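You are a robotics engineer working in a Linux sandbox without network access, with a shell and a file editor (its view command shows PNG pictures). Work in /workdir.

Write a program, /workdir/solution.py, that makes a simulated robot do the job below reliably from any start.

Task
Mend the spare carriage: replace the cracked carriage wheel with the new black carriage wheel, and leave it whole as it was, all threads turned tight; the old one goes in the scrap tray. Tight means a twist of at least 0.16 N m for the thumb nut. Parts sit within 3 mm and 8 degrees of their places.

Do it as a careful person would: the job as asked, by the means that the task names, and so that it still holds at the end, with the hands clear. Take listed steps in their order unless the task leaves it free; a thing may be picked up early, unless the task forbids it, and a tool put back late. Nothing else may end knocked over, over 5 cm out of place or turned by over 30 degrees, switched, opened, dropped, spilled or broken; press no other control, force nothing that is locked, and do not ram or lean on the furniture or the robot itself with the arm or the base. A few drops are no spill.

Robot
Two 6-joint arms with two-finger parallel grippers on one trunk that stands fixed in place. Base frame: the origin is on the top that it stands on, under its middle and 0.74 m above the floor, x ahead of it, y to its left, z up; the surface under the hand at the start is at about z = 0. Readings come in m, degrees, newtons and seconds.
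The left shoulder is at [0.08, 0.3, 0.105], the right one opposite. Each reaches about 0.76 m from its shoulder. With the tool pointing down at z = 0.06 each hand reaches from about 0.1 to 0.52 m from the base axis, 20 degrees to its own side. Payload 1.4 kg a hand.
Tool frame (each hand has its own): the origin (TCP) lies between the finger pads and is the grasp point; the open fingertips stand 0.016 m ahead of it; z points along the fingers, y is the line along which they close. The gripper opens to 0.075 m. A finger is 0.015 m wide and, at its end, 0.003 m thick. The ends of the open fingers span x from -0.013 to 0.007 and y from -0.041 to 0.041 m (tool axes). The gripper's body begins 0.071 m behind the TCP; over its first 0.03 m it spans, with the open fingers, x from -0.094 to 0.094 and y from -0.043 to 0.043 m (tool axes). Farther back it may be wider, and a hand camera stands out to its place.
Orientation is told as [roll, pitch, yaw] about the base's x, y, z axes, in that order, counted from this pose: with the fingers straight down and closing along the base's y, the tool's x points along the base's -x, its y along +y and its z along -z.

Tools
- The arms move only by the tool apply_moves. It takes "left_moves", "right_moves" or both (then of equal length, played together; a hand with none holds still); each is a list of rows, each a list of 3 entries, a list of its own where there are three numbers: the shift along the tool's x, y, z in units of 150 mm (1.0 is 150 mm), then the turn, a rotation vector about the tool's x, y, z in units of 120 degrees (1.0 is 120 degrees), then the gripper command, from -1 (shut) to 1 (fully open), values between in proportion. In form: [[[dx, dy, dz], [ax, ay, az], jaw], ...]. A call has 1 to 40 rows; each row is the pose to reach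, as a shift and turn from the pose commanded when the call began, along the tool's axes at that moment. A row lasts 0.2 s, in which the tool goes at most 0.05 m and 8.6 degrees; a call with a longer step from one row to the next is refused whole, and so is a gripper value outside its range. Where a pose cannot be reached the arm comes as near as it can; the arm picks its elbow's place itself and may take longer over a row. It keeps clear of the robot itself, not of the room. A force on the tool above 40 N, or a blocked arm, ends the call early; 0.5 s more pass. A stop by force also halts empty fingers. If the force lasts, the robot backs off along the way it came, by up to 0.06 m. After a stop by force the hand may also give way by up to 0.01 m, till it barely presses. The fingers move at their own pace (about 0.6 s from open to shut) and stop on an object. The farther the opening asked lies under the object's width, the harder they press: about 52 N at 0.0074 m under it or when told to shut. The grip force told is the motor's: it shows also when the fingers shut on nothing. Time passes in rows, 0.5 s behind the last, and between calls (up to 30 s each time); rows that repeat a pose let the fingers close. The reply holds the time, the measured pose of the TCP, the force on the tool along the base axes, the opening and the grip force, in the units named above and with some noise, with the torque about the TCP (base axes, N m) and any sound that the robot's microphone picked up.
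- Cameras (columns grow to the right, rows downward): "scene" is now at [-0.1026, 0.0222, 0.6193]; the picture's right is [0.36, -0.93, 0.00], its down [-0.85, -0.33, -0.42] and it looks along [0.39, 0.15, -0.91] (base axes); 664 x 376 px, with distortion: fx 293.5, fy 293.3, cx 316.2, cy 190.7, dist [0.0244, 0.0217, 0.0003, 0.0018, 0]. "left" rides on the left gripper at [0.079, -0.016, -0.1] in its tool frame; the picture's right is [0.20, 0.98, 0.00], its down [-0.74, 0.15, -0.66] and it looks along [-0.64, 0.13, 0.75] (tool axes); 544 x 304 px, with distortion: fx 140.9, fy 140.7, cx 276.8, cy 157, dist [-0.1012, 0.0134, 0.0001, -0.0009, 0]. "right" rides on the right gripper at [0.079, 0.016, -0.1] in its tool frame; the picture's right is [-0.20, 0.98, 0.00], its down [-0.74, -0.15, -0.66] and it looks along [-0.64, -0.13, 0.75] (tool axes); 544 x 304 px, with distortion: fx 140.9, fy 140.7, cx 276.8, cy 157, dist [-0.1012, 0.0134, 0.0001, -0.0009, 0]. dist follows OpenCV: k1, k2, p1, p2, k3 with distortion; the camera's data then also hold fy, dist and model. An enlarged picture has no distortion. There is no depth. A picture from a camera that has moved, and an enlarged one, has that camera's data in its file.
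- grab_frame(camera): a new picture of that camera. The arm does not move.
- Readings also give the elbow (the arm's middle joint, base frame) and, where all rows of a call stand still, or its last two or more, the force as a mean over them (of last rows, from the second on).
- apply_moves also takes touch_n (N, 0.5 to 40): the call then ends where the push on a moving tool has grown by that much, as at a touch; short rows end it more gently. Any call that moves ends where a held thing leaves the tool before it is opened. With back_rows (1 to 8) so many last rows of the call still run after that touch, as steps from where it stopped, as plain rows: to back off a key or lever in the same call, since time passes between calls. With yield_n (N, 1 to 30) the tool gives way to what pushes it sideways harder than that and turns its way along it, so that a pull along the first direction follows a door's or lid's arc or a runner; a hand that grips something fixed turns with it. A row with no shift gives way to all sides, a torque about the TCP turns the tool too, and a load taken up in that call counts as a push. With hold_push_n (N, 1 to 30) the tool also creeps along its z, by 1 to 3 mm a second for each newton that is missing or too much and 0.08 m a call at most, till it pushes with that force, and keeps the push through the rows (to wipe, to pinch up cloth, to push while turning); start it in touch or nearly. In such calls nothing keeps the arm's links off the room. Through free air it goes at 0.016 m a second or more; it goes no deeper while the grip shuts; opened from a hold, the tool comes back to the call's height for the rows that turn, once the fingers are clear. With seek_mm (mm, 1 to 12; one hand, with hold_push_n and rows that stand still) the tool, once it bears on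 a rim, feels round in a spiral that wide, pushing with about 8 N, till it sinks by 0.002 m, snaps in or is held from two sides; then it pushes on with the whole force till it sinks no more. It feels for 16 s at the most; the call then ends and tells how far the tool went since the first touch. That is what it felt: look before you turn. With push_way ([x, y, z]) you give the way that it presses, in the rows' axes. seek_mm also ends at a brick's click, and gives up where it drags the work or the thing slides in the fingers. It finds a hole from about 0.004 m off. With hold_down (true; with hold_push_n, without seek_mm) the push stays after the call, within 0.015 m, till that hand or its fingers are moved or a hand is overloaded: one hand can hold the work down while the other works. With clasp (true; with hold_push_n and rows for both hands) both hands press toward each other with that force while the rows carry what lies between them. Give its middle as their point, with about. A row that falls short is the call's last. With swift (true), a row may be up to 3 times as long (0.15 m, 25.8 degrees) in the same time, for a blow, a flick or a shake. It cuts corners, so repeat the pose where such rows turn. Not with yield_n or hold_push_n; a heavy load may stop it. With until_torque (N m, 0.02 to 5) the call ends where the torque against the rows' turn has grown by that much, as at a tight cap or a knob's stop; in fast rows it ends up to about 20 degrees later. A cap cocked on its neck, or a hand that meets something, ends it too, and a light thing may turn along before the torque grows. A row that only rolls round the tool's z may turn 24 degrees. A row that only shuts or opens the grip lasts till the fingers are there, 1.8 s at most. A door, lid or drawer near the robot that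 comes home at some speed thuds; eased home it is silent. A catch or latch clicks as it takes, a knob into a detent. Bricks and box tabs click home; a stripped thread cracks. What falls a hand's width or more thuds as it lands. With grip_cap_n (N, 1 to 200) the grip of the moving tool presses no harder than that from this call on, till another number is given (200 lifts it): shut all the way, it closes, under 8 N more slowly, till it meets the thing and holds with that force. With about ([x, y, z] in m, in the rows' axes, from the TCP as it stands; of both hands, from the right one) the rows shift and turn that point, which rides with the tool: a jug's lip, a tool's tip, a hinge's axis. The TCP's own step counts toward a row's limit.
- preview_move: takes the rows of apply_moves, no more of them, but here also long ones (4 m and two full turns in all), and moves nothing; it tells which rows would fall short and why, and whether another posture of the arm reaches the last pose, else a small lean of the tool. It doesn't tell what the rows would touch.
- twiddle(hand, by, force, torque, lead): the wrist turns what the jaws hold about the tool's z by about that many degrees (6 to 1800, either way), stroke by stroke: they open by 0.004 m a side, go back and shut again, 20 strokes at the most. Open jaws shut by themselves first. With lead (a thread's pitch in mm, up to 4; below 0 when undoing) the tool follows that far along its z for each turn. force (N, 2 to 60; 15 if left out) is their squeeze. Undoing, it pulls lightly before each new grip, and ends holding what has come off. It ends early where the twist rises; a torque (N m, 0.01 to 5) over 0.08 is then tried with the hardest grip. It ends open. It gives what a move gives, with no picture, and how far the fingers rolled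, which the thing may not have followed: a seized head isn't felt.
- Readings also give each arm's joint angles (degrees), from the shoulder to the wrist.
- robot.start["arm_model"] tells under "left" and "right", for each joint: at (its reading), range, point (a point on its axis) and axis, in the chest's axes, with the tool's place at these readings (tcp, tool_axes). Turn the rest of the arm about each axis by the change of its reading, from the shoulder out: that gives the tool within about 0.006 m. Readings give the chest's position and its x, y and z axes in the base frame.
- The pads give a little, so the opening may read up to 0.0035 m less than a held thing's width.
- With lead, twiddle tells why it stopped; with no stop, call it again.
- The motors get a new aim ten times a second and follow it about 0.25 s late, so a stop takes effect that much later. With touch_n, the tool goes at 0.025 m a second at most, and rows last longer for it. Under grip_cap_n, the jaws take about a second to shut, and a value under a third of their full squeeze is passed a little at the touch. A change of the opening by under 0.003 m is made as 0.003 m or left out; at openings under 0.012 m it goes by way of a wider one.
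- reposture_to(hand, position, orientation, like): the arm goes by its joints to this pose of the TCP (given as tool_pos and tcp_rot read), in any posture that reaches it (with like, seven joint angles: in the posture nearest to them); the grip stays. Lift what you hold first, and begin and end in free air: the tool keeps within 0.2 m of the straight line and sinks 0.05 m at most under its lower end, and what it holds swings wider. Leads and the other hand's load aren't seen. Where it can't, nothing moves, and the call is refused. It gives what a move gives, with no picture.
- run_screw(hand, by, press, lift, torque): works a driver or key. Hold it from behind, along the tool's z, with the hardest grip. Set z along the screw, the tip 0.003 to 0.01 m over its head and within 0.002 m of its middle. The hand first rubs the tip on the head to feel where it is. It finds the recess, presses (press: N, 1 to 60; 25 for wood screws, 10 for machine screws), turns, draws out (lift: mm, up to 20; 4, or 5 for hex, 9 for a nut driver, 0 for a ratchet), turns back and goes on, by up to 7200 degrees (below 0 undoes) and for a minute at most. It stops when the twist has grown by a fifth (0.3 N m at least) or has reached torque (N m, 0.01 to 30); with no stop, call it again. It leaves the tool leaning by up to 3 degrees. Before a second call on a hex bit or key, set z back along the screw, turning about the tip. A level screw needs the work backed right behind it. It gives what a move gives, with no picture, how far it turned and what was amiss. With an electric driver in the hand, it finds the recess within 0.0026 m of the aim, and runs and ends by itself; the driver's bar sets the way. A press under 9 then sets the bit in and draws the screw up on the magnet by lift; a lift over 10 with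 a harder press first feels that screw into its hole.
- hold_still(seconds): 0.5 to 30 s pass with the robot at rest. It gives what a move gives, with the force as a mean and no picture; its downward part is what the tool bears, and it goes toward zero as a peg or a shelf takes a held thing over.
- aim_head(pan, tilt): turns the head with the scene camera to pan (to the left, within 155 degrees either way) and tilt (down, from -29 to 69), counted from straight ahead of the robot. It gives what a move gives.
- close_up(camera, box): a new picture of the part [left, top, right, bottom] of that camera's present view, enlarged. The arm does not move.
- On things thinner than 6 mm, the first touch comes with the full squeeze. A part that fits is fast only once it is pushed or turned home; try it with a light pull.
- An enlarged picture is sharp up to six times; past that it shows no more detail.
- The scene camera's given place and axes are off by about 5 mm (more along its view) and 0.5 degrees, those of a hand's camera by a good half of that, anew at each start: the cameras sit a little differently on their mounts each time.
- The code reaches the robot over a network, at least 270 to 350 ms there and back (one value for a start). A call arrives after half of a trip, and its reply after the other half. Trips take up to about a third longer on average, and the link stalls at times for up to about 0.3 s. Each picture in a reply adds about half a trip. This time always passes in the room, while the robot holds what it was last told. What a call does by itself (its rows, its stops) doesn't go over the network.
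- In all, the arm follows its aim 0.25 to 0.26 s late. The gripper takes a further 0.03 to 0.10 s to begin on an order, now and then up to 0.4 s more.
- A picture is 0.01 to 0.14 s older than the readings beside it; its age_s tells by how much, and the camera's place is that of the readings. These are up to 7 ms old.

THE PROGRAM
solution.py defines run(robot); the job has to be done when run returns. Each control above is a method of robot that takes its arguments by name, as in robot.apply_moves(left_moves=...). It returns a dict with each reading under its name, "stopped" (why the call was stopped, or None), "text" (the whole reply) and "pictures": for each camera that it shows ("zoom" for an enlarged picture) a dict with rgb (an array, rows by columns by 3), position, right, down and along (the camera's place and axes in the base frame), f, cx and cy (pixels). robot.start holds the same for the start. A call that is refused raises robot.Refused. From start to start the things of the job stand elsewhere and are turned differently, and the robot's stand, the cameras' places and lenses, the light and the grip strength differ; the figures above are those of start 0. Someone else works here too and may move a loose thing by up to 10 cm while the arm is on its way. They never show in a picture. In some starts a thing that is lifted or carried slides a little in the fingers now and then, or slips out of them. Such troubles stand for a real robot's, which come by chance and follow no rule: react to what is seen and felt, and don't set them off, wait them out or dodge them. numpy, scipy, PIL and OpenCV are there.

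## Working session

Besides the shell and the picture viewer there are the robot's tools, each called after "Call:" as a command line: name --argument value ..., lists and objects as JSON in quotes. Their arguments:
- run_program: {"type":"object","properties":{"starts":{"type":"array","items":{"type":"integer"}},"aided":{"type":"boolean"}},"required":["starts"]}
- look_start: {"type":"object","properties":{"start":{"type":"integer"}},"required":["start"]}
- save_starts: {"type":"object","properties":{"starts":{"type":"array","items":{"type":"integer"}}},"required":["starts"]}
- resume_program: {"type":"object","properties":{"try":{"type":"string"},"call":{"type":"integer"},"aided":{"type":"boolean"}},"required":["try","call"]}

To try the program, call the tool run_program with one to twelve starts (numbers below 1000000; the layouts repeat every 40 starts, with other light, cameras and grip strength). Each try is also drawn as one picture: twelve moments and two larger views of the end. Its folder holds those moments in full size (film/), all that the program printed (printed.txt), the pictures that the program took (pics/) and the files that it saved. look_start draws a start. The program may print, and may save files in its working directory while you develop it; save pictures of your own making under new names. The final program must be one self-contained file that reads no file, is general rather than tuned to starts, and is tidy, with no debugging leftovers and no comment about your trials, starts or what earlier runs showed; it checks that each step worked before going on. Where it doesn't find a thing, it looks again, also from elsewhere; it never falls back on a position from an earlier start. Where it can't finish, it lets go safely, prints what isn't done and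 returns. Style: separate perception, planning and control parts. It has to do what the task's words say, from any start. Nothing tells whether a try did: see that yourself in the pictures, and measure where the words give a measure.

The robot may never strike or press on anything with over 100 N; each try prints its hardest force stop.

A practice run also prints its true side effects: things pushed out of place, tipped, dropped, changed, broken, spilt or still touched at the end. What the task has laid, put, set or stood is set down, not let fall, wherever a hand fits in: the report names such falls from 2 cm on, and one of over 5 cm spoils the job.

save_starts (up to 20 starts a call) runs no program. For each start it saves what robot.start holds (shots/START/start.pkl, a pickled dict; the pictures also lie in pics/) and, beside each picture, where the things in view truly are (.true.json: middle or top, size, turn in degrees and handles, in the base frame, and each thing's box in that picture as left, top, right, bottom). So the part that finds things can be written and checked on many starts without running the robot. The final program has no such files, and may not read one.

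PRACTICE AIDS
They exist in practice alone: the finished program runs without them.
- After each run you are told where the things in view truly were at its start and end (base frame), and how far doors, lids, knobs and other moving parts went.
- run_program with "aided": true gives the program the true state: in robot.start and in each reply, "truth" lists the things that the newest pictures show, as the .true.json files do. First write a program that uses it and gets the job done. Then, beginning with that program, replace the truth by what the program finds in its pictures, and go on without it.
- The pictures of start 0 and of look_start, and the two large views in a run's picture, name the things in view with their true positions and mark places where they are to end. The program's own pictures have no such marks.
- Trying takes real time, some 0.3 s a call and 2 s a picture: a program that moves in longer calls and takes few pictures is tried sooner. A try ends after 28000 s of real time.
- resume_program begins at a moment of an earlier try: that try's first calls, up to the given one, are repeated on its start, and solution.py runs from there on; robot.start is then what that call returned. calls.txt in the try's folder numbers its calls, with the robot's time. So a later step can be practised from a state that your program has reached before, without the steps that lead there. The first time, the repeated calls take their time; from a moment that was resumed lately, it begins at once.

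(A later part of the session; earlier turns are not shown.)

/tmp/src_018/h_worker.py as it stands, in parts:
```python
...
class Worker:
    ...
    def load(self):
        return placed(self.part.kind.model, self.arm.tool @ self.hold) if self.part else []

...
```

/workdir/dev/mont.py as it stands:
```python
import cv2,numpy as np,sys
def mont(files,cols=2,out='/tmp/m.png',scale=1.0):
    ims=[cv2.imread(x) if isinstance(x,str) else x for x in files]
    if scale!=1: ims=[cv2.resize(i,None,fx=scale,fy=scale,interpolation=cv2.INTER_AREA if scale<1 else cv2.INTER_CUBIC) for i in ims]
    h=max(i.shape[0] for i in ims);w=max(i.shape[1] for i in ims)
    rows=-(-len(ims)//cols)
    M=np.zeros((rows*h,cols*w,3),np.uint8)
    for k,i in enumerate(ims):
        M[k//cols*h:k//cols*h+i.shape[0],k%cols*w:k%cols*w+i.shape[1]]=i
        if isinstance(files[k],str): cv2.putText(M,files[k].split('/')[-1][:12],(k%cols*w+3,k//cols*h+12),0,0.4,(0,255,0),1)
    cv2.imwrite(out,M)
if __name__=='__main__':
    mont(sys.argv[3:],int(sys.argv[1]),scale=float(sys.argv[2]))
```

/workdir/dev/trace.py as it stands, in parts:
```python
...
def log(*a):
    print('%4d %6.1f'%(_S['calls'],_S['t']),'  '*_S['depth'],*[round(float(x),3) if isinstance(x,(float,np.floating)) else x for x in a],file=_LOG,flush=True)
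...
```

```bash
cd /workdir; grep -n "carriage \[" runs/018_start71/log.txt | head; grep "examine" runs/018_start71/log.txt | head; sed -n 255,275p runs/018_start71/calls.txt | cut -c1-260; python3 dev/mont.py 2 1.0 runs/018_start71/film/10_601s.png runs/018_start71/f0259_scraptray.jpg
```

```text
2:   3    1.3    examine carriage [390. 177.   0.] 0.98 380 [410.4 188.5 0.0 h-45 t0.0]
16:  25   32.1  carriage [410.4 188.5 0.0 h-45 t0.0] cracked [-40.   0.] tray [676.6 340.0 0.0 h37 t0.0] wheel [569.1 239.0 0.0 h-0 t0.0]
   3    1.3    examine carriage [390. 177.   0.] 0.98 380 [410.4 188.5 0.0 h-45 t0.0]
   4    1.3    examine scrap tray [690. 315.   0.] 1.00 42 [683.3 339.4 0.0 h38 t0.0]
   5    1.3    examine new wheel [564. 237.   0.] 0.98 85 [569.1 239.0 0.0 h-0 t0.0]
   8    7.2    examine scrap tray [687. 303.   0.] 1.00 37 [690.5 340.5 0.0 h38 t0.0]
  11   10.8    examine scrap tray [678. 315.   0.] 1.00 48 [676.6 340.0 0.0 h37 t0.0]
255 544.9 s close_up
256 549.6 s apply_moves
257 554.7 s apply_moves
258 555.0 s close_up
259 555.5 s close_up
260 558.5 s apply_moves
261 562.1 s apply_moves
262 563.2 s reposture_to
263 565.2 s apply_moves
264 566.2 s apply_moves
265 567.3 s reposture_to
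266 569.7 s apply_moves
267 570.7 s apply_moves
268 571.8 s reposture_to
269 573.3 s apply_moves
270 574.3 s apply_moves
271 575.4 s reposture_to
272 577.4 s apply_moves
273 578.4 s apply_moves
274 579.5 s reposture_to
275 583.1 s apply_moves
```

View /workdir/runs/018_start71/film.png

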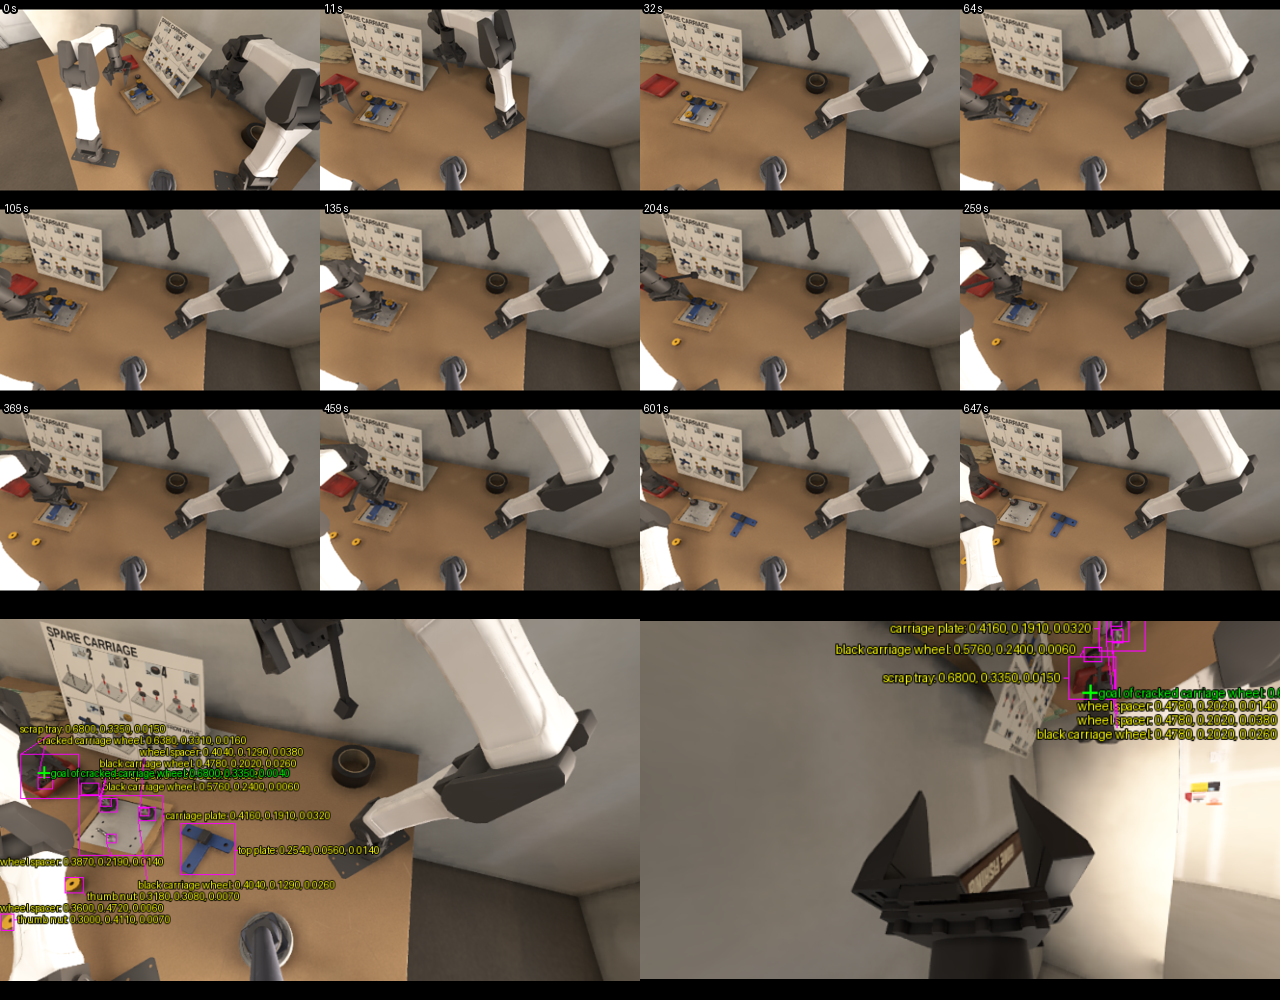

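```bash
cd /workdir; tail -8 runs/018_start71/sends.txt | cut -c1-400; python3 - <<'E'
import pickle,glob
f=sorted(glob.glob('shots/31/start.pkl')+glob.glob('shots/*/start.pkl'))[0]
s=pickle.load(open(f,'rb')); m=s['arm_model']['left']
for k in m: print(k,m[k])
E
ls shots | wc -l; cat dev/t6.py
```

```text
246 left glide 0 5 16.069 -12.29 124.417 28.889 92.652 -1.423 16.526 -10.244 128.442 23.912 91.906 -2.714 16.575 -9.352 130.469 21.037 91.8 -3.105 0.38 0.976 0.806 -0.75 -0.6 -0.7 0.133 -0.049 -0.366 -0.013 0.109 0.086 16.555 -10.115 129.341 22.437 92.54 -2.234
248 left settle 0 19 16.555 -10.115 129.341 22.437 92.54 -2.234 16.736 -6.513 135.161 12.085 93.12 -1.655 16.398 -7.38 135.877 12.753 92.586 -2.279 0.0 0.0 0.0 0.0 0.0 0.0 0.133 -0.049 -0.366 -0.013 0.109 0.086 16.214 -7.264 135.71 12.809 92.374 -2.41
253 left glide 1 4 16.302 -7.24 135.705 12.777 92.667 -2.42 16.315 -8.48 134.503 14.187 92.767 -2.464 16.313 -8.735 134.099 14.847 92.772 -2.468 0.009 -0.975 -0.805 0.75 0.094 -0.043 0.197 -0.09 -0.308 -0.033 0.183 0.132 16.245 -7.965 135.208 13.794 92.722 -2.457
256 left glide 1 18 16.245 -7.965 135.208 13.794 92.722 -2.457 17.041 -12.823 126.638 26.044 93.734 -1.62 17.092 -13.147 125.565 27.422 93.783 -1.603 0.38 -0.97 -0.8 0.75 0.6 0.7 0.197 -0.09 -0.308 -0.033 0.183 0.132 17.046 -12.285 126.602 26.707 93.937 -2.069
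257 left travel 1 20 17.046 -12.285 126.602 26.707 93.937 -2.069 1.908 75.292 1.9 70.005 111.834 26.388 1.908 75.637 1.191 70.301 111.778 26.264 -0.38 1.6 -1.1 0.75 0.55 0.59 0.197 -0.09 -0.308 -0.033 0.183 0.132 2.859 61.237 26.877 58.294 110.077 25.701
260 left glide 1 8 2.859 61.237 26.877 58.294 110.077 25.701 1.607 77.588 0.9 66.832 110.967 24.901 1.334 78.415 0.9 65.726 111.067 24.137 -0.38 1.6 -1.1 -0.75 0.6 -0.7 0.197 -0.09 -0.308 -0.033 0.183 0.132 1.736 66.144 25.779 53.416 110.559 24.875
261 left settle 1 13 1.736 66.144 25.779 53.416 110.559 24.875 2.107 80.45 0.9 63.755 111.081 25.557 1.727 78.85 2.0 64.505 110.481 24.857 0.0 0.0 0.0 0.0 0.0 0.0 0.197 -0.09 -0.308 -0.033 0.183 0.132 1.719 66.225 27.741 52.19 110.575 24.815
275 left glide 1 12 2.064 66.373 26.873 54.125 111.951 25.894 2.038 81.503 0.9 74.604 111.909 25.455 2.434 79.773 0.9 74.099 112.546 26.522 0.38 1.6 -1.1 0.75 0.6 0.7 0.197 -0.09 -0.308 -0.033 0.183 0.132 2.285 66.789 27.257 59.254 112.339 26.401
at [0.58, 25.05, 0.0, 76.39, 79.38, 89.35, 0.9]
range [[-148.0, 173.0], [-88.0, 118.0], [0.0, 0.0], [2.0, 175.0], [-88.0, 88.0], [2.0, 178.0], [-118.0, 118.0]]
point [[0.06, 0.3, -0.0409], [0.08, 0.2998, 0.0], [0.08, 0.2998, 0.0], [0.1918, 0.2986, 0.2392], [0.4438, 0.2961, 0.2494], [0.4822, 0.2957, 0.1748], [0.4422, 0.2957, 0.1401]]
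axis [[0.0, 0.0, -1.0], [0.0101, 1.0, 0.0], [0.0, 0.0, 0.0], [0.0101, 1.0, 0.0], [0.0101, 1.0, 0.0], [0.9998, -0.0101, -0.0144], [0.0145, 0.0112, 0.9998]]
slides [False, False, False, False, False, False, False]
tcp [0.3964, 0.294, 0.0098]
tool_axes [[-0.9999, -0.0056, 0.0145], [-0.0058, 0.9999, -0.0111], [-0.0145, -0.0112, -0.9998]]
40
"""offline planner test on saved starts"""
from lib import *
class R: pass
def truth_bench(s):
    st=pickle.load(open(f'../shots/{s}/start.pkl','rb'))
    T=[t for c in ('scene','left','right') for t in json.load(open(f'../shots/{s}/pics/000_{c}.true.json'))['things']]
    r=R(); r.start=st; job=Job(r); b=job.bench
    top=[t for t in T if t['name']=='top plate'][0]
    b.set_carriage(upright([*top['centre'][:2],0],top['yaw']+90)@shift(.002),0)
    w=[t for t in T if t['name'][0]=='b' and t['centre'][2]<.01]; tr=[t for t in T if t['name']=='scrap tray' and 'centre' in t]
    if w: b.new_wheel.place,b.new_wheel.pose='table',upright([*w[0]['centre'][:2],0])
    if tr: b.tray.place,b.tray.pose='table',upright([*tr[0]['centre'][:2],0],tr[0]['yaw']+(90 if tr[0]['size'][0]<tr[0]['size'][1] else 0))
    pic=Picture(st['pictures']['scene'])
    job.overviews=[Overview(pic,pic.pose,[e for w in job.workers for e in w.arm.chain.body(w.arm.joints)])]; job.map_room()
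    job.workers.sort(key=lambda worker: np.linalg.norm(b.carriage[:2, 3] - worker.arm.chain.foot))
    return job
def lean_of(g): return round(float(np.degrees(np.arctan2(g[0,2],-g[2,2]))))
if __name__=='__main__':
  for s in map(int,sys.argv[1:]):
    job=truth_bench(s); b=job.bench; t0=time.time(); out=[]
    for step,part in job.steps():
        place={'remove':'table','scrap':'tray','install':'carriage'}[step.__name__]
        txt=''
        if part.kind is NUT_KIND and place=='table':
            k=job.workers[0].planner(part).strokes(); txt='S-- ' if k is None else f'S{k.lean}/{k.high-k.low:.0f} '
        if part.place=='lost' or (place=='tray' and b.tray.place=='lost'): out.append('??'); part.place=place if place!='tray' else 'lost'; continue
        ts=[job.plan_transfer(part,place,w,job.workers[0]) for w in (job.workers if part.kind in (NEW_WHEEL_KIND,CRACKED_WHEEL_KIND) else job.workers[:1])]
        out.append(txt+'|'.join('--' if t is None else f'{lean_of(t.grip)}:{t.cost:.1f}' for t in ts))
        ts=[t for t in ts if t]
        part.place=place
        if ts: part.pose=ts[0].end
        elif place!='carriage': part.place='lost'
    print(s,job.workers[0].arm.side,f'{time.time()-t0:.0f}s',', '.join(out),flush=True)
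```

View /tmp/m.png

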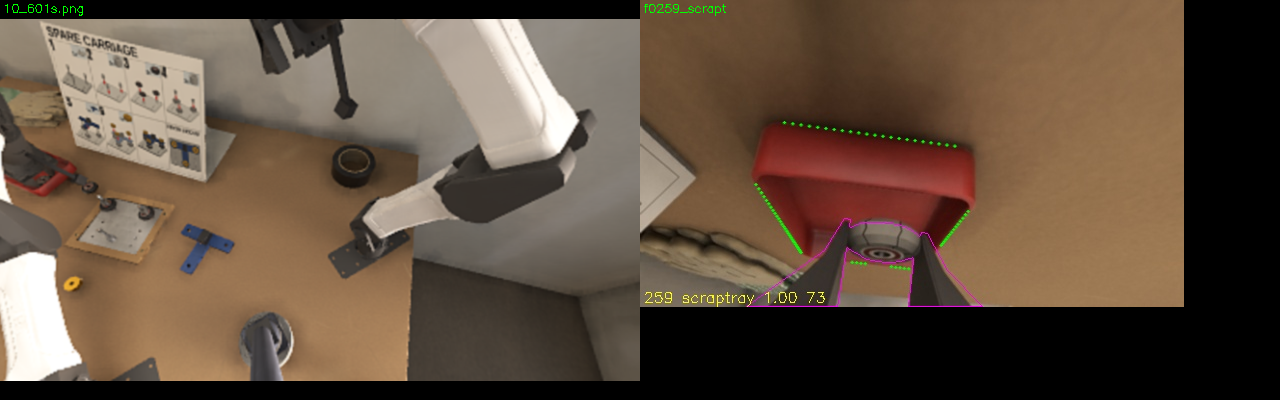

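```bash
cd /workdir; python3 - <<'E'
import glob,numpy as np,json,pickle
for d in sorted(glob.glob('runs/01[2-8]_*')):
    try: L=[l.split() for l in open(d+'/sends.txt')]
    except: continue
    if not L: continue
    A=np.array([[float(x) for x in l[5:]] for l in L]); k=A[:,32].argmin()
    print(d,'min elbow',A[k,32],'cmd',A[k,14],L[k][:3],'stops',sum('STOP' in l and 'force' in l for l in open(d+'/log.txt')))
for s in range(40):
    T=[t for c in ('scene','left','right') for t in json.load(open(f'shots/{s}/pics/000_{c}.true.json'))['things']]
    tr=[t for t in T if t['name']=='scrap tray' and 'centre' in t]; w=[t for t in T if t['name'][0]=='b' and t['centre'][2]<.01]; top=[t for t in T if t['name']=='top plate'][0]
    f=lambda t:'(%.2f %.2f) d=%.3f'%(*t['centre'][:2],min(np.hypot(t['centre'][0]-.06,t['centre'][1]-y) for y in(.3,-.3)))
    print(s,'car',f(top),'tray',f(tr[0]) if tr else None,'wheel',f(w[0]) if w else None)
E
grep -n "HAND_BODY\|BACK_OF_HAND\|TRAY" src/b_models.py; sed -n '/^class Kind/,/^[A-Z_]* = /p' src/b_models.py
```

```text
runs/015_start62 min elbow 75.69 cmd 75.295 ['17', 'right', 'travel'] stops 0
runs/015_start70 min elbow 75.589 cmd 75.223 ['43', 'right', 'travel'] stops 0
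runs/015_start84 min elbow 17.473 cmd 14.808 ['304', 'left', 'travel'] stops 0
runs/015_start87 min elbow 19.536 cmd 17.538 ['352', 'left', 'travel'] stops 3
runs/016_start102 min elbow 38.918 cmd 37.851 ['269', 'right', 'travel'] stops 0
runs/016_start110 min elbow 35.076 cmd 32.809 ['250', 'left', 'travel'] stops 0
runs/016_start124 min elbow 62.503 cmd 61.525 ['116', 'left', 'g'] stops 0
runs/016_start43 min elbow 37.396 cmd 36.442 ['257', 'right', 'glide'] stops 0
runs/017_start1 min elbow 76.048 cmd 75.596 ['14', 'left', 'move'] stops 9
runs/017_start11 min elbow 41.322 cmd 39.418 ['168', 'left', 'move'] stops 0
runs/017_start12 min elbow 23.445 cmd 20.843 ['362', 'left', 'move'] stops 0
runs/017_start14 min elbow 60.762 cmd 59.582 ['129', 'left', 'move'] stops 0
runs/018_start41 min elbow 33.721 cmd 34.209 ['255', 'right', 'glide'] stops 0
runs/018_start53 min elbow 16.812 cmd 11.5 ['268', 'left', 'glide'] stops 0
runs/018_start59 min elbow 19.07 cmd 12.442 ['267', 'left', 'glide'] stops 0
runs/018_start63 min elbow 64.043 cmd 64.314 ['344', 'left', 'travel'] stops 0
runs/018_start64 min elbow 16.691 cmd 12.673 ['247', 'left', 'travel'] stops 0
runs/018_start67 min elbow 19.688 cmd 13.145 ['262', 'left', 'travel'] stops 0
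runs/018_start71 min elbow 25.779 cmd 0.9 ['260', 'left', 'glide'] stops 20
runs/018_start82 min elbow 44.397 cmd 43.636 ['569', 'right', 'glide'] stops 0
0 car (0.36 -0.07) d=0.376 tray (0.38 0.19) d=0.341 wheel (0.24 -0.20) d=0.212
1 car (0.31 -0.12) d=0.306 tray (0.35 0.20) d=0.311 wheel (0.35 -0.29) d=0.291
2 car (0.37 -0.08) d=0.383 tray None wheel (0.28 -0.27) d=0.223
3 car (0.36 -0.07) d=0.376 tray (0.39 0.19) d=0.352 wheel (0.41 -0.32) d=0.352
4 car (0.38 0.23) d=0.328 tray (0.57 0.43) d=0.523 wheel (0.23 0.17) d=0.210
5 car (0.42 0.12) d=0.398 tray (0.56 0.27) d=0.500 wheel (0.27 -0.04) d=0.336
6 car (0.37 -0.08) d=0.383 tray None wheel (0.44 0.04) d=0.465
7 car (0.49 0.19) d=0.439 tray (0.64 0.36) d=0.581 wheel (0.25 0.20) d=0.214
8 car (0.42 0.12) d=0.398 tray (0.52 0.36) d=0.467 wheel (0.35 -0.09) d=0.355
9 car (0.42 0.19) d=0.372 tray (0.55 0.35) d=0.491 wheel (0.26 0.12) d=0.269
10 car (0.36 -0.07) d=0.376 tray (0.40 0.20) d=0.358 wheel (0.16 -0.08) d=0.240
11 car (0.42 0.12) d=0.398 tray (0.62 0.23) d=0.566 wheel (0.33 -0.01) d=0.394
12 car (0.34 0.19) d=0.305 tray (0.59 0.39) d=0.534 wheel (0.45 0.31) d=0.388
13 car (0.38 0.23) d=0.328 tray (0.58 0.46) d=0.543 wheel (0.11 0.08) d=0.226
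14 car (0.42 0.19) d=0.372 tray None wheel (0.28 0.33) d=0.227
15 car (0.31 -0.12) d=0.306 tray (0.30 0.22) d=0.251 wheel (0.30 -0.30) d=0.238
16 car (0.34 0.05) d=0.378 tray (0.42 0.27) d=0.365 wheel (0.20 -0.03) d=0.299
17 car (0.42 0.26) d=0.358 tray (0.59 0.44) d=0.549 wheel (0.33 0.41) d=0.291
18 car (0.37 -0.08) d=0.383 tray (0.28 0.15) d=0.265 wheel (0.37 -0.25) d=0.315
19 car (0.49 0.19) d=0.439 tray (0.66 0.46) d=0.617 wheel (0.29 0.15) d=0.276
20 car (0.42 0.26) d=0.358 tray (0.57 0.49) d=0.543 wheel (0.35 0.12) d=0.346
21 car (0.36 -0.07) d=0.376 tray (0.44 0.20) d=0.392 wheel (0.34 -0.37) d=0.290
22 car (0.36 -0.07) d=0.376 tray (0.34 0.20) d=0.293 wheel (0.23 -0.07) d=0.292
23 car (0.31 0.16) d=0.288 tray (0.44 0.35) d=0.385 wheel (0.07 0.09) d=0.207
24 car (0.38 0.23) d=0.328 tray (0.55 0.43) d=0.506 wheel (0.17 0.21) d=0.138
25 car (0.42 0.12) d=0.398 tray (0.59 0.27) d=0.529 wheel (0.33 -0.10) d=0.334
26 car (0.42 0.26) d=0.358 tray (0.52 0.45) d=0.486 wheel (0.22 0.12) d=0.242
27 car (0.38 0.23) d=0.328 tray (0.55 0.44) d=0.513 wheel (0.53 0.27) d=0.469
28 car (0.38 0.23) d=0.328 tray (0.56 0.34) d=0.504 wheel (0.17 0.29) d=0.115
29 car (0.49 0.19) d=0.439 tray (0.60 0.44) d=0.558 wheel (0.23 0.24) d=0.184
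30 car (0.42 0.19) d=0.372 tray (0.68 0.39) d=0.625 wheel (0.24 0.13) d=0.248
31 car (0.42 0.19) d=0.372 tray (0.69 0.34) d=0.631 wheel (0.58 0.24) d=0.519
32 car (0.38 0.23) d=0.328 tray (0.55 0.41) d=0.500 wheel (0.13 0.19) d=0.128
33 car (0.31 -0.12) d=0.306 tray (0.32 0.20) d=0.277 wheel (0.36 0.01) d=0.411
34 car (0.38 0.09) d=0.385 tray (0.57 0.20) d=0.521 wheel (0.33 -0.11) d=0.329
35 car (0.36 -0.07) d=0.376 tray (0.38 0.24) d=0.326 wheel (0.20 -0.16) d=0.202
36 car (0.45 0.16) d=0.416 tray (0.60 0.34) d=0.543 wheel (0.27 0.17) d=0.247
37 car (0.38 0.16) d=0.350 tray None wheel (0.33 0.01) d=0.398
38 car (0.45 0.23) d=0.398 tray (0.59 0.39) d=0.540 wheel (0.34 0.12) d=0.331
39 car (0.34 0.19) d=0.305 tray (0.51 0.40) d=0.457 wheel (0.24 -0.02) d=0.333
32:TRAY_HALF, TRAY_RIM, TRAY_FLOOR = np.array([65.0, 55.0]) * MM, 30 * MM, 4 * MM
33:FINGERTIP, BACK_OF_HAND, LINK_RADIUS, ELBOW_RADIUS = 16 * MM, (-0.044, 0.0, -0.11), 0.05, 0.08
178:    (x, y), corner = TRAY_HALF, 10 * MM
181:    return model_of(Slab(rectangle(-x, x, -y, y), 1 * MM, TRAY_RIM, "red", sides=sides))
214:HAND_BODY = [make_box(-0.094, 0.012, 0.05, -0.13, -0.071), make_box(0.012, 0.094, 0.03, -0.115, -0.071),
220:TRAY_WALLS = [(make_box(half - 7 * MM, half, other, 0.0, TRAY_RIM), spin("z", turn))
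221:              for (half, other), turns in ((TRAY_HALF, (0, 180)), (TRAY_HALF[::-1], (90, 270))) for turn in turns]
278:TRAY_KIND = Kind("scrap tray", make_tray(), (*RED, 0.06, 0.015), ALL_ROUND[:18])
class Kind:
    """A sort of thing: its model, the headings to try, and its look from afar.

    The look is the colour that sets it off from the table (weights, and from where to where
    that counts) and the size and height of that patch. A part that gets handled also has the
    point between the pads, how high over its foot the fingertips stay, its width there, and
    the tilts in which it may come to lie.
    """

    def __init__(self, name, model, look, turns=(0.0,), point=None, tip=None, width=None, tilts=(0,)):
        self.name, self.model, self.look, self.turns, self.tilts = name, model, look, turns, tilts
        self.point, self.tip, self.width = point, tip, width
        self.hull = np.vstack([moved(at, piece.hull) for piece, at in model])
        self.radius, self.height = np.linalg.norm(self.hull[:, :2], axis=1).max(), self.hull[:, 2].max()
        edges = np.vstack([moved(at, piece.edges(UP)[:, :3]) for piece, at in model])
        self.footprint = edges[::max(1, len(edges) // 24)] * (1, 1, 0) + 5 * MM * UP
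        self.round = len(turns) == 1
        self.opening = None if width is None else width + 17 * MM

    def ways_to_lie(self):
        """Poses in which it may lie on a level."""
        return [spin("z", yaw) @ self.tipped(angle) for angle in self.tilts
                for yaw in (range(0, 360, 30) if angle % 180 else self.turns)]

    def tipped(self, angle):
        """Its pose when tipped about y, with its middle over the origin and its lowest point level with that."""
        pose = spin("y", angle) @ shift(z=-self.height / 2)
        return shift(z=-moved(pose, self.hull)[:, 2].min() if angle else self.height / 2) @ pose


def make_carriage(parts):
    """The carriage with these (model, pose) on it."""
    layers = [(masked(SPACER), shift(*post, WHEEL_SEAT - SPACER_HEIGHT)) for post in POSTS] + list(parts)
    for post in POSTS:
        top = max(height_round(placed(model, at), post) for model, at in layers)
        if top < POST_TOP:
            layers.append((make_post(POST_TOP - top), shift(*post, top)))
    return BASE + [entry for model, at in sorted(layers, key=lambda layer: layer[1][2, 3]) for entry in placed(model, at)]


BLUE, RED, BRASS = ((-1, 0, 1), (0.6, 0.9)), ((1, -1, 0), (0.2, 0.4)), ((0.2, 0.8, -1), (0.12, 0.35))
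BLACK, GREY = ((-0.6, -0.7, 0.3), (0.1, 0.45)), ((-1, 0, 1), (0.1, 0.35))
ALL_ROUND = tuple(range(0, 360, 10))
```

```bash
cd /workdir; cat src/dd_eye.py; sed -n '/^class Room/,$p' src/d_scene.py
```

```text
# ======================================================================
# Perception: the hand camera
# ======================================================================

class Eye:
    """Measures things with an arm's hand camera, and from them where the tool truly is."""

    GOOD = 0.6
    LEVELS = np.array([4.0, 20.0, 34.0, 51.0, 63.0]) * MM

    def __init__(self, bench, arm):
        self.bench, self.arm, self.knows_carriage = bench, arm, False

    def view(self, model, reach):
        """A close-up of a model and what lies within 'reach' of it, and that reach in pixels."""
        arm = self.arm
        hull = np.vstack([moved(at, piece.hull) for piece, at in placed(model, inverse(arm.camera))])
        angle = reach / np.linalg.norm(hull.mean(0))
        picture = arm.close_up(hull, max(10.0, angle * arm.wide.focal))
        return picture, min(round(angle * picture.focal), 90)

    def cover(self, in_front):
        """The hand and other things that hide the view, in the camera's frame."""
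        arm = self.arm
        return placed(make_hand(arm.opening), inverse(arm.mount)) + placed(in_front, inverse(arm.camera))

    def fit(self, model, pose, doubt, reach, turns=(0.0,), in_front=()):
        """Fit a model that is expected within 'reach' of a pose."""
        picture, pixels = self.view(placed(model, pose), reach)
        return Fit(picture, model, inverse(self.arm.camera) @ pose, doubt, self.cover(in_front)).solve(pixels, turns)

    def fit_carriage(self, load=(), unsure=None):
        """The fit of the carriage; 'load' is a model of what the hand holds."""
        searches = [(0.0, (0.0,)), (10 * MM, (0.0,)), (35 * MM, (-8.0, -4.0, 0.0, 4.0, 8.0))]
        for reach, turns in searches if self.knows_carriage else searches[2:]:
            fit = self.fit(self.bench.carriage_model(unsure), self.bench.carriage, spread(0.02, 6.0), reach, turns, load)
            if fit.share > (self.GOOD if reach else 0.8) and fit.count > 40:
                return fit
        raise Trouble("the hand camera does not show the carriage")

    def carriage(self, load=(), unsure=None):
        """Measure the carriage, which can shift a little in its nest."""
        fit = self.fit_carriage(load, unsure)
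        self.arm.learn_pose(fit, self.bench.carriage, spread((0.5 * MM, 0.5 * MM, 0.0), (0.0, 0.0, 0.7)))
        pose, self.knows_carriage = self.arm.camera @ fit.pose, True
        self.bench.carriage = upright(moved(pose, TOP_PLATE_SEAT * UP) * (1, 1, 0), heading(pose))

    def height_over_carriage(self, part):
        """How high the tool is over the carriage's plate while it pulls on a part."""
        return inverse(self.arm.mount @ self.fit_carriage(unsure=part).pose)[2, 3]

    def posts_over(self, kind, pose):
        """The ends of the posts that stand out of a part."""
        model = placed(kind.model, inverse(self.bench.carriage) @ pose)
        tops = [(post, height_round(model, post)) for post in POSTS]
        return [entry for post, top in tops if 0.0 < top < POST_TOP
                for entry in placed(make_post(POST_TOP - top), self.bench.carriage @ shift(*post, top))]

    def part(self, kind, pose, doubt, reach=5 * MM):
        """The pose of a part that is expected near a pose, or None."""
        fit = self.fit(kind.model, pose, doubt, reach, in_front=self.posts_over(kind, pose))
        return self.arm.camera @ fit.pose if fit.share > self.GOOD and fit.count > 12 else None

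    def lift_of(self, part):
        """How far a part stands over its seat; None if it is not seen on its post."""
        self.carriage(unsure=part)
        seat = self.bench.pose_of(part)
        pose = self.part(part.kind, seat, spread((0.4 * MM, 0.4 * MM, 4 * MM), (2.0, 2.0, 0.01 if part.kind.round else 1.0)))
        if pose is None or np.linalg.norm((pose - seat)[:2, 3]) > 2.5 * MM or tilt(pose) > 10.0:
            return None
        return pose[2, 3] - part.seat[2, 3]

    def hold_on(self, kind, hold):
        """A held part's pose in the tool's frame; it can slide along the pads and pivot between them."""
        square = rotations(np.cross(hold[:3, 1], (0.0, np.sign(hold[1, 1]), 0.0)))
        hold = frame(square @ hold[:3, :3], moved(hold, kind.point) * (1, 0, 1)) @ frame(pos=np.negative(kind.point))
        for doubt, reach in ((spread((3 * MM, 0.7 * MM, 3 * MM), (1.0, 3.0, 0.01 if kind.round else 1.5)), 4 * MM),
                             (spread((6 * MM, 1 * MM, 6 * MM), (2.0, 12.0, 0.01 if kind.round else 3.0)), 10 * MM)):
            pose = self.part(kind, self.arm.tool @ hold, doubt, reach)
            if pose is not None:
                return inverse(self.arm.tool) @ pose
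        return hold

    def locate(self, part, load=(), near=False):
        """Measure a part that stands on the table or in the tray; False if it is not seen there."""
        kind, arm = part.kind, self.arm
        doubt = spread((0.015, 0.015, 0.004), (1.5, 1.5, 0.01 if kind.round else 6.0))
        turns = (0.0,) if kind.round or near else (-6.0, 0.0, 6.0)
        fit = self.fit(kind.model, part.pose, doubt, 8 * MM if near else 30 * MM, turns, load)
        if fit.share <= self.GOOD or fit.count <= 15:
            return near and self.locate(part, load)
        arm.learn_pose(fit, part.pose, spread((0.03, 0.03, 4 * MM if kind is TRAY_KIND else 0.5 * MM), (0.2, 0.2, 90.0)))
        pose, eye = arm.camera @ fit.pose, arm.camera[:3, 3]
        part.pose = upright(on_level(eye, pose[:3, 3] - eye, part.pose[2, 3]), heading(pose))
        return True

    def follow(self, part):
        """Measure a part that lies astray; False if it is not seen there."""
        pose = self.part(part.kind, part.pose, spread(6 * MM, (6.0, 6.0, 0.01 if part.kind.round else 4.0)), 10 * MM)
        part.pose = part.pose if pose is None else pose
        return pose is not None

    def sees_on_post(self, part):
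        """Whether a lost part is on its post after all; it is noted so if it is."""
        part.place = "carriage"
        try:
            lift = self.lift_of(part)
        except Trouble:
            lift = None
        if lift is None or not -3 * MM < lift < (NUT_TRAVEL if part.kind is NUT_KIND else 0.0) + 3 * MM:
            part.place = "lost"
        elif part.kind is NUT_KIND and abs(lift - part.lift) > 2 * MM:
            part.lift = float(np.clip(lift, 0.0, NUT_TRAVEL))
        return part.place == "carriage"

    def ways_found(self, kind, spot, reach, doubt):
        """Fits of a kind in each way that it may lie, at each level, where there is something to lie on; the best first."""
        bench, camera, tries = self.bench, self.arm.camera, []
        things, alike = bench.things(), bench.things_like(kind)
        levels = self.LEVELS if bench.over_nest([spot], reach) else self.LEVELS[:1]
        picture, _ = self.view([entry for z in levels for entry in placed(kind.model, shift(*spot[:2], z))], 0.8 * reach)
        steps = np.arange(-reach, reach, 3.5 * camera[2, 3] / picture.focal)
        grid = np.stack(np.meshgrid(steps, steps, 0.0), -1).reshape(-1, 3)
        for z in levels:
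            higher = alike + [(piece, at) for piece, at in things if moved(at, piece.hull)[:, 2].max() > z + 10 * MM]
            borne = Boxes(things).clearance(grid + (*spot[:2], z)) < (6 * MM if kind.round else 0.04)
            shifts, cover = grid[borne | (z == levels[0])], self.cover(higher)
            for way in kind.ways_to_lie() if len(shifts) else ():
                fit = Fit(picture, placed(kind.model, way), inverse(camera) @ shift(*spot[:2], z), doubt, cover)
                tries.append((fit.slide(shifts), fit, higher))
        tries = sorted(tries, key=lambda item: -item[0])[:24]
        return sorted(((fit.solve(), higher) for _, fit, higher in tries), key=lambda item: -item[0].quality())

    def seek(self, kind, spot, reach):
        """The pose of a part that lies anyhow, on anything, within 'reach' of a spot; or None."""
        camera, doubt = self.arm.camera, spread((0.01, 0.01, 4 * MM), (10.0, 10.0, 20.0))
        fits = [(self.fit(fit.model, camera @ fit.pose, doubt, 0.0, in_front=higher), higher)
                for fit, higher in self.ways_found(kind, spot, reach, doubt)[:4]]
        best, higher = max(fits, key=lambda item: item[0].quality())
        if best.quality() <= self.GOOD:
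            return None
        if kind is NUT_KIND:
            other_way = best.model[0][1] @ frame(pos=kind.point) @ spin("y", 180) @ inverse(frame(pos=kind.point))
            twin = Fit(best.picture, placed(kind.model, other_way), best.pose, doubt, self.cover(higher)).solve()
            best = max(best, twin, key=lambda fit: fit.count * (1.0 + fit.share))
        return camera @ best.pose @ best.model[0][1]
class Room:
    """What the overviews show of the room: where the table is free, and what stands on it.

    Where the table does not show, something is taken to stand, as tall as it may be.
    """

    CELL, CORNER, CELLS = 0.01, np.array([-0.15, -0.85, 0.0]), (111, 171, 41)

    def __init__(self, overviews, known):
        points = self.CORNER + self.CELL * np.indices(self.CELLS).reshape(3, -1).T
        clear, taken, free = (np.zeros(self.CELLS, bool) for _ in range(3))
        for view in overviews:
            pixels, shown = view.pixels(points)
            explained = view.outline(known + TRUNK, 5)
            plain = cv2.dilate(view.plain.astype(np.uint8), np.ones((5, 5), np.uint8)) > 0
            clear |= (shown & (plain | explained)[pixels]).reshape(self.CELLS)
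            free |= (shown & view.table[pixels]).reshape(self.CELLS)
            taken |= shown.reshape(self.CELLS)
        solid = taken[..., :1] & ~np.logical_or.accumulate(clear, 2)
        self.distances = self.CELL * (ndimage.distance_transform_edt(~solid) - ndimage.distance_transform_edt(solid))
        self.elbow_room = self.CELL * ndimage.distance_transform_edt(free[..., 0])

    def clearance(self, points):
        """How far points are from whatever stands in the room; below zero within it."""
        cells = np.moveaxis((points - self.CORNER) / self.CELL, -1, 0)
        return ndimage.map_coordinates(self.distances, cells, order=1, mode="nearest")

    def elbow_room_at(self, points):
        """How far the bare table reaches round points."""
        cells = np.moveaxis((points - self.CORNER)[..., :2] / self.CELL, -1, 0)
        return ndimage.map_coordinates(self.elbow_room, cells, order=1)

    def free_spots(self, radius):
        """Places on the table with that much bare table all round."""
        cells = 2 * np.argwhere(self.elbow_room[::2, ::2] > radius)
        return self.CORNER + self.CELL * np.c_[cells, np.zeros(len(cells))]


class Part:
    """A loose thing. 'seat' is its place in the carriage's frame, 'lift' how far it stands over that.

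    'place' is "carriage", "table", "tray", "hand", "astray" (tipped, or on something else) or "lost";
    'pose' is where it was last known to be.
    """

    def __init__(self, kind, seat=None):
        self.kind, self.seat, self.pose, self.lift, self.tight = kind, seat, None, 0.0, True
        self.place = "lost" if seat is None else "carriage"


class Bench:
    """Where the things are, as far as that is known.

    'shunned' is a model of places where a part could not be put, 'balked' are poses that the tool did not get to.
    """

    def __init__(self):
        self.carriage, self.room, self.shunned, self.balked = None, None, [], []
        self.tray, self.new_wheel = Part(TRAY_KIND), Part(NEW_WHEEL_KIND)
        self.nuts, self.top_plate = self.on_posts([NUT_KIND] * 3, NUT_SEAT), Part(TOP_PLATE_KIND, shift(z=TOP_PLATE_SEAT))
        self.cracked_wheel, self.spacer, self.parts = None, None, []

    @staticmethod
    def on_posts(kinds, z):
        return [Part(kind, shift(*post, z)) for kind, post in zip(kinds, POSTS)]

    def set_carriage(self, pose, cracked_post):
        wheels = self.on_posts([CRACKED_WHEEL_KIND if k == cracked_post else NEW_WHEEL_KIND for k in range(3)], WHEEL_SEAT)
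        spacers = self.on_posts([SPACER_KIND] * 3, SPACER_SEAT)
        self.carriage, self.cracked_wheel, self.spacer = pose, wheels[cracked_post], spacers[cracked_post]
        self.new_wheel.seat = self.cracked_wheel.seat
        self.parts = [self.tray, self.new_wheel, *wheels, *spacers, self.top_plate, *self.nuts]

    def pose_of(self, part, like=None):
        """A part's pose; a round one may be thought of as turned like another pose."""
        pose = self.carriage @ shift(z=part.lift) @ part.seat if part.place == "carriage" else part.pose
        return turned_like(pose, like) if part.kind.round and like is not None else pose

    def note_found(self, part, pose):
        """Note where a lost part lies: flat on the table and on its own, or astray."""
        points = moved(pose, part.kind.footprint)
        flat = tilt(pose) < 12.0 and pose[2, 3] < 7 * MM and Boxes(self.things()).clearance(points).min() > 5 * MM
        part.place, part.pose = ("table", upright(pose[:3, 3] * (1, 1, 0), heading(pose))) if flat else ("astray", pose)

    def over_nest(self, points, margin=0.0):
        """Whether any of the points is over the carriage's nest."""
        return bool(self.parts) and (np.abs(moved(inverse(self.carriage), points)[:, :2]) < NEST_HALF + margin).all(1).any()

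    def carriage_model(self, unsure=None, without=None):
        """The carriage as it is now, in its own frame; the edges of an unsure part are not to be trusted."""
        def model(part):
            faint = part is unsure or part.kind in (SPACER_KIND, CRACKED_WHEEL_KIND)
            return masked(part.kind.model) if faint else part.kind.model

        return make_carriage([(model(part), shift(z=part.lift) @ part.seat) for part in self.parts
                              if part.place == "carriage" and part is not without])

    def things_like(self, kind):
        """A model of the known parts that might be taken for one of this kind."""
        return [entry for part in self.parts if part.kind.width == kind.width and part.place not in ("lost", "hand")
                for entry in placed(part.kind.model, self.pose_of(part))]

    def things(self, without=None, hollow=False):
        """A model of all that is known on the table; 'hollow' gives the tray as its walls."""
        model = placed(NEST + self.carriage_model(without=without), self.carriage) if self.parts else []
        for part in self.parts:
            if part.place in ("table", "tray", "astray") and part is not without:
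                model += placed(TRAY_WALLS if hollow and part is self.tray else part.kind.model, part.pose)
        return model
```

```bash
cd /workdir; for s in 41 82 63 64 67 59 53; do echo "== $s"; grep -E "TROUBLE|TEXT|tightened|END" runs/018_start$s/log.txt | cut -c1-170; done
```

```text
== 41
 267  588.6  !! TROUBLE stopped in row 9 (right hand): the held thing left the tool; the commanded pose is now the measured one
 323  674.8  !! TROUBLE the spacer is not where it was
 473  970.5      tightened True tool [267.1 -120.7 74.1 h-79 t0.2] F [-3.6, -2.7, 0.6] T 0.5 o 26.6
 541 1133.9      tightened True tool [346.0 -73.3 72.6 h-54 t4.9] F [-3.5, -4.8, 0.4] T 0.39 o 28.8
 617 1318.4      tightened True tool [342.5 -178.4 74.9 h-81 t9.7] F [1.2, -0.8, 2.3] T 0.62 o 28.6
 621 1327.2  END cpu 41.194
== 82
 182  433.1  !! TROUBLE stopped in row 5 (right hand): the held thing left the tool; the commanded pose is now the measured one
 471 1009.8      tightened True tool [344.2 -100.1 73.6 h-79 t0.1] F [-5.0, -3.7, -1.0] T 0.39 o 26.7
 546 1199.2      tightened True tool [363.3 -11.2 71.3 h-51 t4.6] F [-3.6, -7.1, 0.4] T 0.39 o 27.8
 622 1395.7      tightened True tool [435.6 -85.6 71.6 h-76 t4.8] F [-8.5, -6.2, -1.5] T 0.42 o 27.0
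 626 1405.3  END cpu 43.657
== 63
 181  427.9  !! TROUBLE stopped in row 8 (left hand): the held thing left the tool; the commanded pose is now the measured one
 231  490.6        !! TEXT left hand out of reach, approached as far as the arm can: row 3 (row 3: the arm would meet the robot's body; short by 0.007 m and 0.0 degrees)
 234  493.4        !! TEXT left hand out of reach, approached as far as the arm can: row 2 (row 2: the arm would meet the robot's body; short by 0.006 m and 0.0 degrees)
 237  496.7        !! TEXT left hand out of reach, approached as far as the arm can: row 4 (row 4: the arm would meet the robot's body; short by 0.016 m and 2.0 degrees)
 251  528.1  !! TROUBLE something is in the way of the thumb nut
 253  531.9      !! TEXT left hand out of reach, approached as far as the arm can: row 10 (row 10: joint 4 at its end (1 is at the shoulder); short by 0.004 m and 0.0 deg
 263  566.7  !! TROUBLE something is in the way of the thumb nut
 266  580.3        !! TEXT left hand out of reach, approached as far as the arm can: row 40 (row 40: joint 4 at its end (1 is at the shoulder); short by 0.009 m and 3.0 d
 266  580.3  !! TROUBLE a pose is out of reach
 531 1115.8      tightened True tool [287.4 184.4 76.1 h-125 t0.7] F [-3.0, 0.0, 3.5] T 0.5 o 28.8
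 610 1318.4      tightened True tool [376.8 165.9 73.5 h-127 t9.8] F [-0.5, -3.3, 0.1] T 0.68 o 28.5
 621 1340.6  !! TROUBLE stopped in row 8 (left hand): the held thing left the tool; the commanded pose is now the measured one
 714 1568.2      tightened True tool [301.1 90.0 73.2 h-125 t9.6] F [-1.8, -0.6, -0.3] T 0.57 o 28.0
 718 1578.6  END cpu 57.106
== 64
 355  785.7  !! TROUBLE stopped in row 5 (left hand): the held thing left the tool; the commanded pose is now the measured one
 529 1131.2      tightened True tool [346.5 246.9 73.0 h-102 t0.1] F [-5.0, 0.4, -0.5] T 0.49 o 28.7
 612 1344.3      tightened True tool [437.8 230.7 72.2 h-112 t4.7] F [-6.3, -1.3, -0.4] T 0.6 o 28.1
 684 1528.0      tightened True tool [362.6 155.8 74.1 h-129 t4.9] F [-1.9, 0.4, 0.5] T 0.45 o 28.5
 688 1537.0  END cpu 62.209
== 67
 124  283.6  !! TROUBLE the thumb nut is not gripped
 446  984.1      tightened True tool [361.0 251.0 72.8 h-105 t0.4] F [-6.3, 0.4, 0.2] T 0.61 o 26.5
 458 1009.2  !! TROUBLE stopped in row 14 (left hand): the held thing left the tool; the commanded pose is now the measured one
 642 1376.3      tightened True tool [450.2 231.0 71.1 h-102 t1.0] F [-7.2, -0.2, 0.2] T 0.49 o 26.9
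 647 1385.7  !! TROUBLE the thumb nut is not where it was
 758 1645.2      tightened True tool [376.8 159.1 71.6 h-120 t0.6] F [-7.0, 0.4, -0.1] T 0.47 o 28.9
 762 1654.1  END cpu 72.961
== 59
 440  953.6      tightened True tool [459.8 206.2 71.6 h-134 t0.1] F [-7.5, 1.7, -0.7] T 0.55 o 26.6
 538 1197.8      tightened True tool [545.4 185.0 76.2 h-150 t20.5] F [8.1, -2.7, 3.1] T 0.6 o 26.9
 608 1383.0      tightened True tool [472.3 114.5 70.8 h-124 t4.8] F [-11.9, 2.5, 0.3] T 0.48 o 28.0
 612 1392.9  END cpu 36.279
== 53
 428  924.8      !! TEXT left hand out of reach, approached as far as the arm can: row 1 (row 1: the arm can't take that pose from this posture; short by 0.0 m and 3.0 de
 441  942.7      tightened True tool [359.9 251.3 73.7 h-119 t0.3] F [-6.3, 1.4, 0.1] T 0.51 o 26.8
 516 1128.1      tightened True tool [448.5 230.2 72.5 h-112 t9.9] F [-3.9, -0.4, 0.7] T 0.48 o 28.8
 599 1325.7      tightened True tool [373.8 159.4 73.4 h-130 t5.2] F [-5.1, 2.9, -0.5] T 0.41 o 26.8
 603 1334.3  END cpu 35.815
```

```bash
cd /workdir; for s in 41 82 63 64 67 59 53; do echo "== $s"; grep -A9 "set_down.*tray" runs/018_start$s/log.txt | grep -E "set_down|scraptray|settled|released" | cut -c1-170; done
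```

```text
== 41
 243  539.2    > set_down right [345.5 182.3 4.0 h59 t0.0] tray
 246  543.7      fit scraptray 0.99 77 d [5.5 2.2 2.8] [-0.3 -1.  -1.1] sd [0.5 0.3 0.5] [0.5 0.4 0.3]
 248  549.7      settled [ 0.8  2.  -1.1] [-0. -0.  0.] sag [ 0.2 -0.5  0.3 -0.4  0.1  0.3]
 252  556.3      released [344.7 192.6 6.0 h58 t1.1] tool [338.4 187.0 23.9 h-122 t25.6] F [-3.1, -6.1, 1.4] T -0.01 o 54.2
== 82
 292  630.6    > set_down right [209.2 82.8 4.0 h39 t0.0] tray
 295  635.1      fit scraptray 0.77 64 d [ 1.  -2.3  0.6] [-0.2 -0.   0. ] sd [0.1 0.2 0.3] [0.5 1.1 0.2]
 297  641.4      settled [-0.4  1.   0.6] [0.  0.  0.2] sag [-0.  -0.3 -0.1  0.1  0.   0.1]
 301  648.8      released [208.9 85.2 7.8 h39 t0.2] tool [208.2 83.8 24.1 h-141 t0.3] F [-0.2, 0.5, 0.7] T 0.0 o 54.0
== 63
 343  720.4    > set_down left [447.2 357.5 4.0 h38 t0.0] tray
 346  724.9      fit scraptray 0.88 73 d [-2.9 -0.8 -3.2] [-0.2 -0.4  0.3] sd [0.2 0.3 0.6] [1.5 0.7 0.2]
 348  730.7      settled [-1.7  2.3 -0.8] [0.  0.1 0.1] sag [-0.3  0.4 -1.4  0.9 -0.3 -0.1]
 351  735.2      released [445.6 356.5 3.9 h39 t0.7] tool [445.3 356.9 20.4 h-141 t1.0] F [2.1, 1.4, 4.9] T -0.05 o 53.7
== 64
 246  577.0    > set_down left [540.1 422.2 4.0 h14 t0.0] tray
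 249  581.3      fit scraptray 0.99 79 d [ 8.3 -2.   0.1] [ 0.5 -0.   0.1] sd [0.2 0.2 0.5] [0.7 0.5 0.2]
 251  587.0      settled [ 2.1 -0.1 -0. ] [ 0.1 -0.3 -0.1] sag [-0.1 -0.2 -0.2 -0.2  0.1  0. ]
 254  591.8      released [543.7 428.0 5.6 h14 t0.1] tool [540.2 427.5 23.4 h-165 t10.6] F [4.9, 0.5, 0.8] T -0.05 o 54.4
== 67
 261  586.7    > set_down left [550.3 439.0 4.0 h-14 t0.0] tray
 264  591.0      fit scraptray 0.95 72 d [ 8.7 -7.5  5.2] [ 0.6 -0.6  0.3] sd [0.2 0.4 0.4] [0.7 0.8 0.3]
 266  597.7      settled [  6.4   2.3 -13.3] [ 0.6 -2.6  0.1] sag [ 0.  -0.2 -0.2 -0.   0.1  0. ]
 270  602.9      released [562.6 442.7 -2.7 h-14 t0.6] tool [566.5 445.7 21.0 h166 t12.0] F [1.2, 1.4, -0.8] T 0.01 o 53.4
== 59
 263  577.9    > set_down left [659.2 447.7 4.0 h14 t0.0] tray
 266  582.5      fit scraptray 0.99 75 d [ 2.9 -9.1  2.9] [-0.1 -0.5 -0.3] sd [0.3 0.6 0.5] [0.5 0.5 0.3]
 268  589.2      settled [-0.8  0.2 -4.4] [-0.3  0.5  0.1] sag [-0.  -0.3  0.  -0.3  0.  -0. ]
 271  593.6      released [677.3 448.0 19.7 h13 t1.9] tool [663.4 444.8 33.0 h-167 t36.3] F [0.2, -1.5, -0.8] T -0.04 o 53.6
== 53
 256  554.5    > set_down left [583.7 447.2 4.0 h16 t0.0] tray
 259  559.0      fit scraptray 1.00 84 d [ 5.2  2.1 -0.4] [-0.1  0.1 -0. ] sd [0.3 0.2 0.4] [0.7 0.3 0.2]
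 261  565.3      settled [3.1 0.7 3.6] [ 0.4 -0.6 -0.1] sag [-0.   0.2 -0.4 -0.1  0.1  0. ]
 265  571.5      released [585.7 454.0 4.1 h16 t0.5] tool [576.7 450.4 22.9 h-164 t19.6] F [0.1, 0.6, -0.4] T 0.01 o 53.6
```

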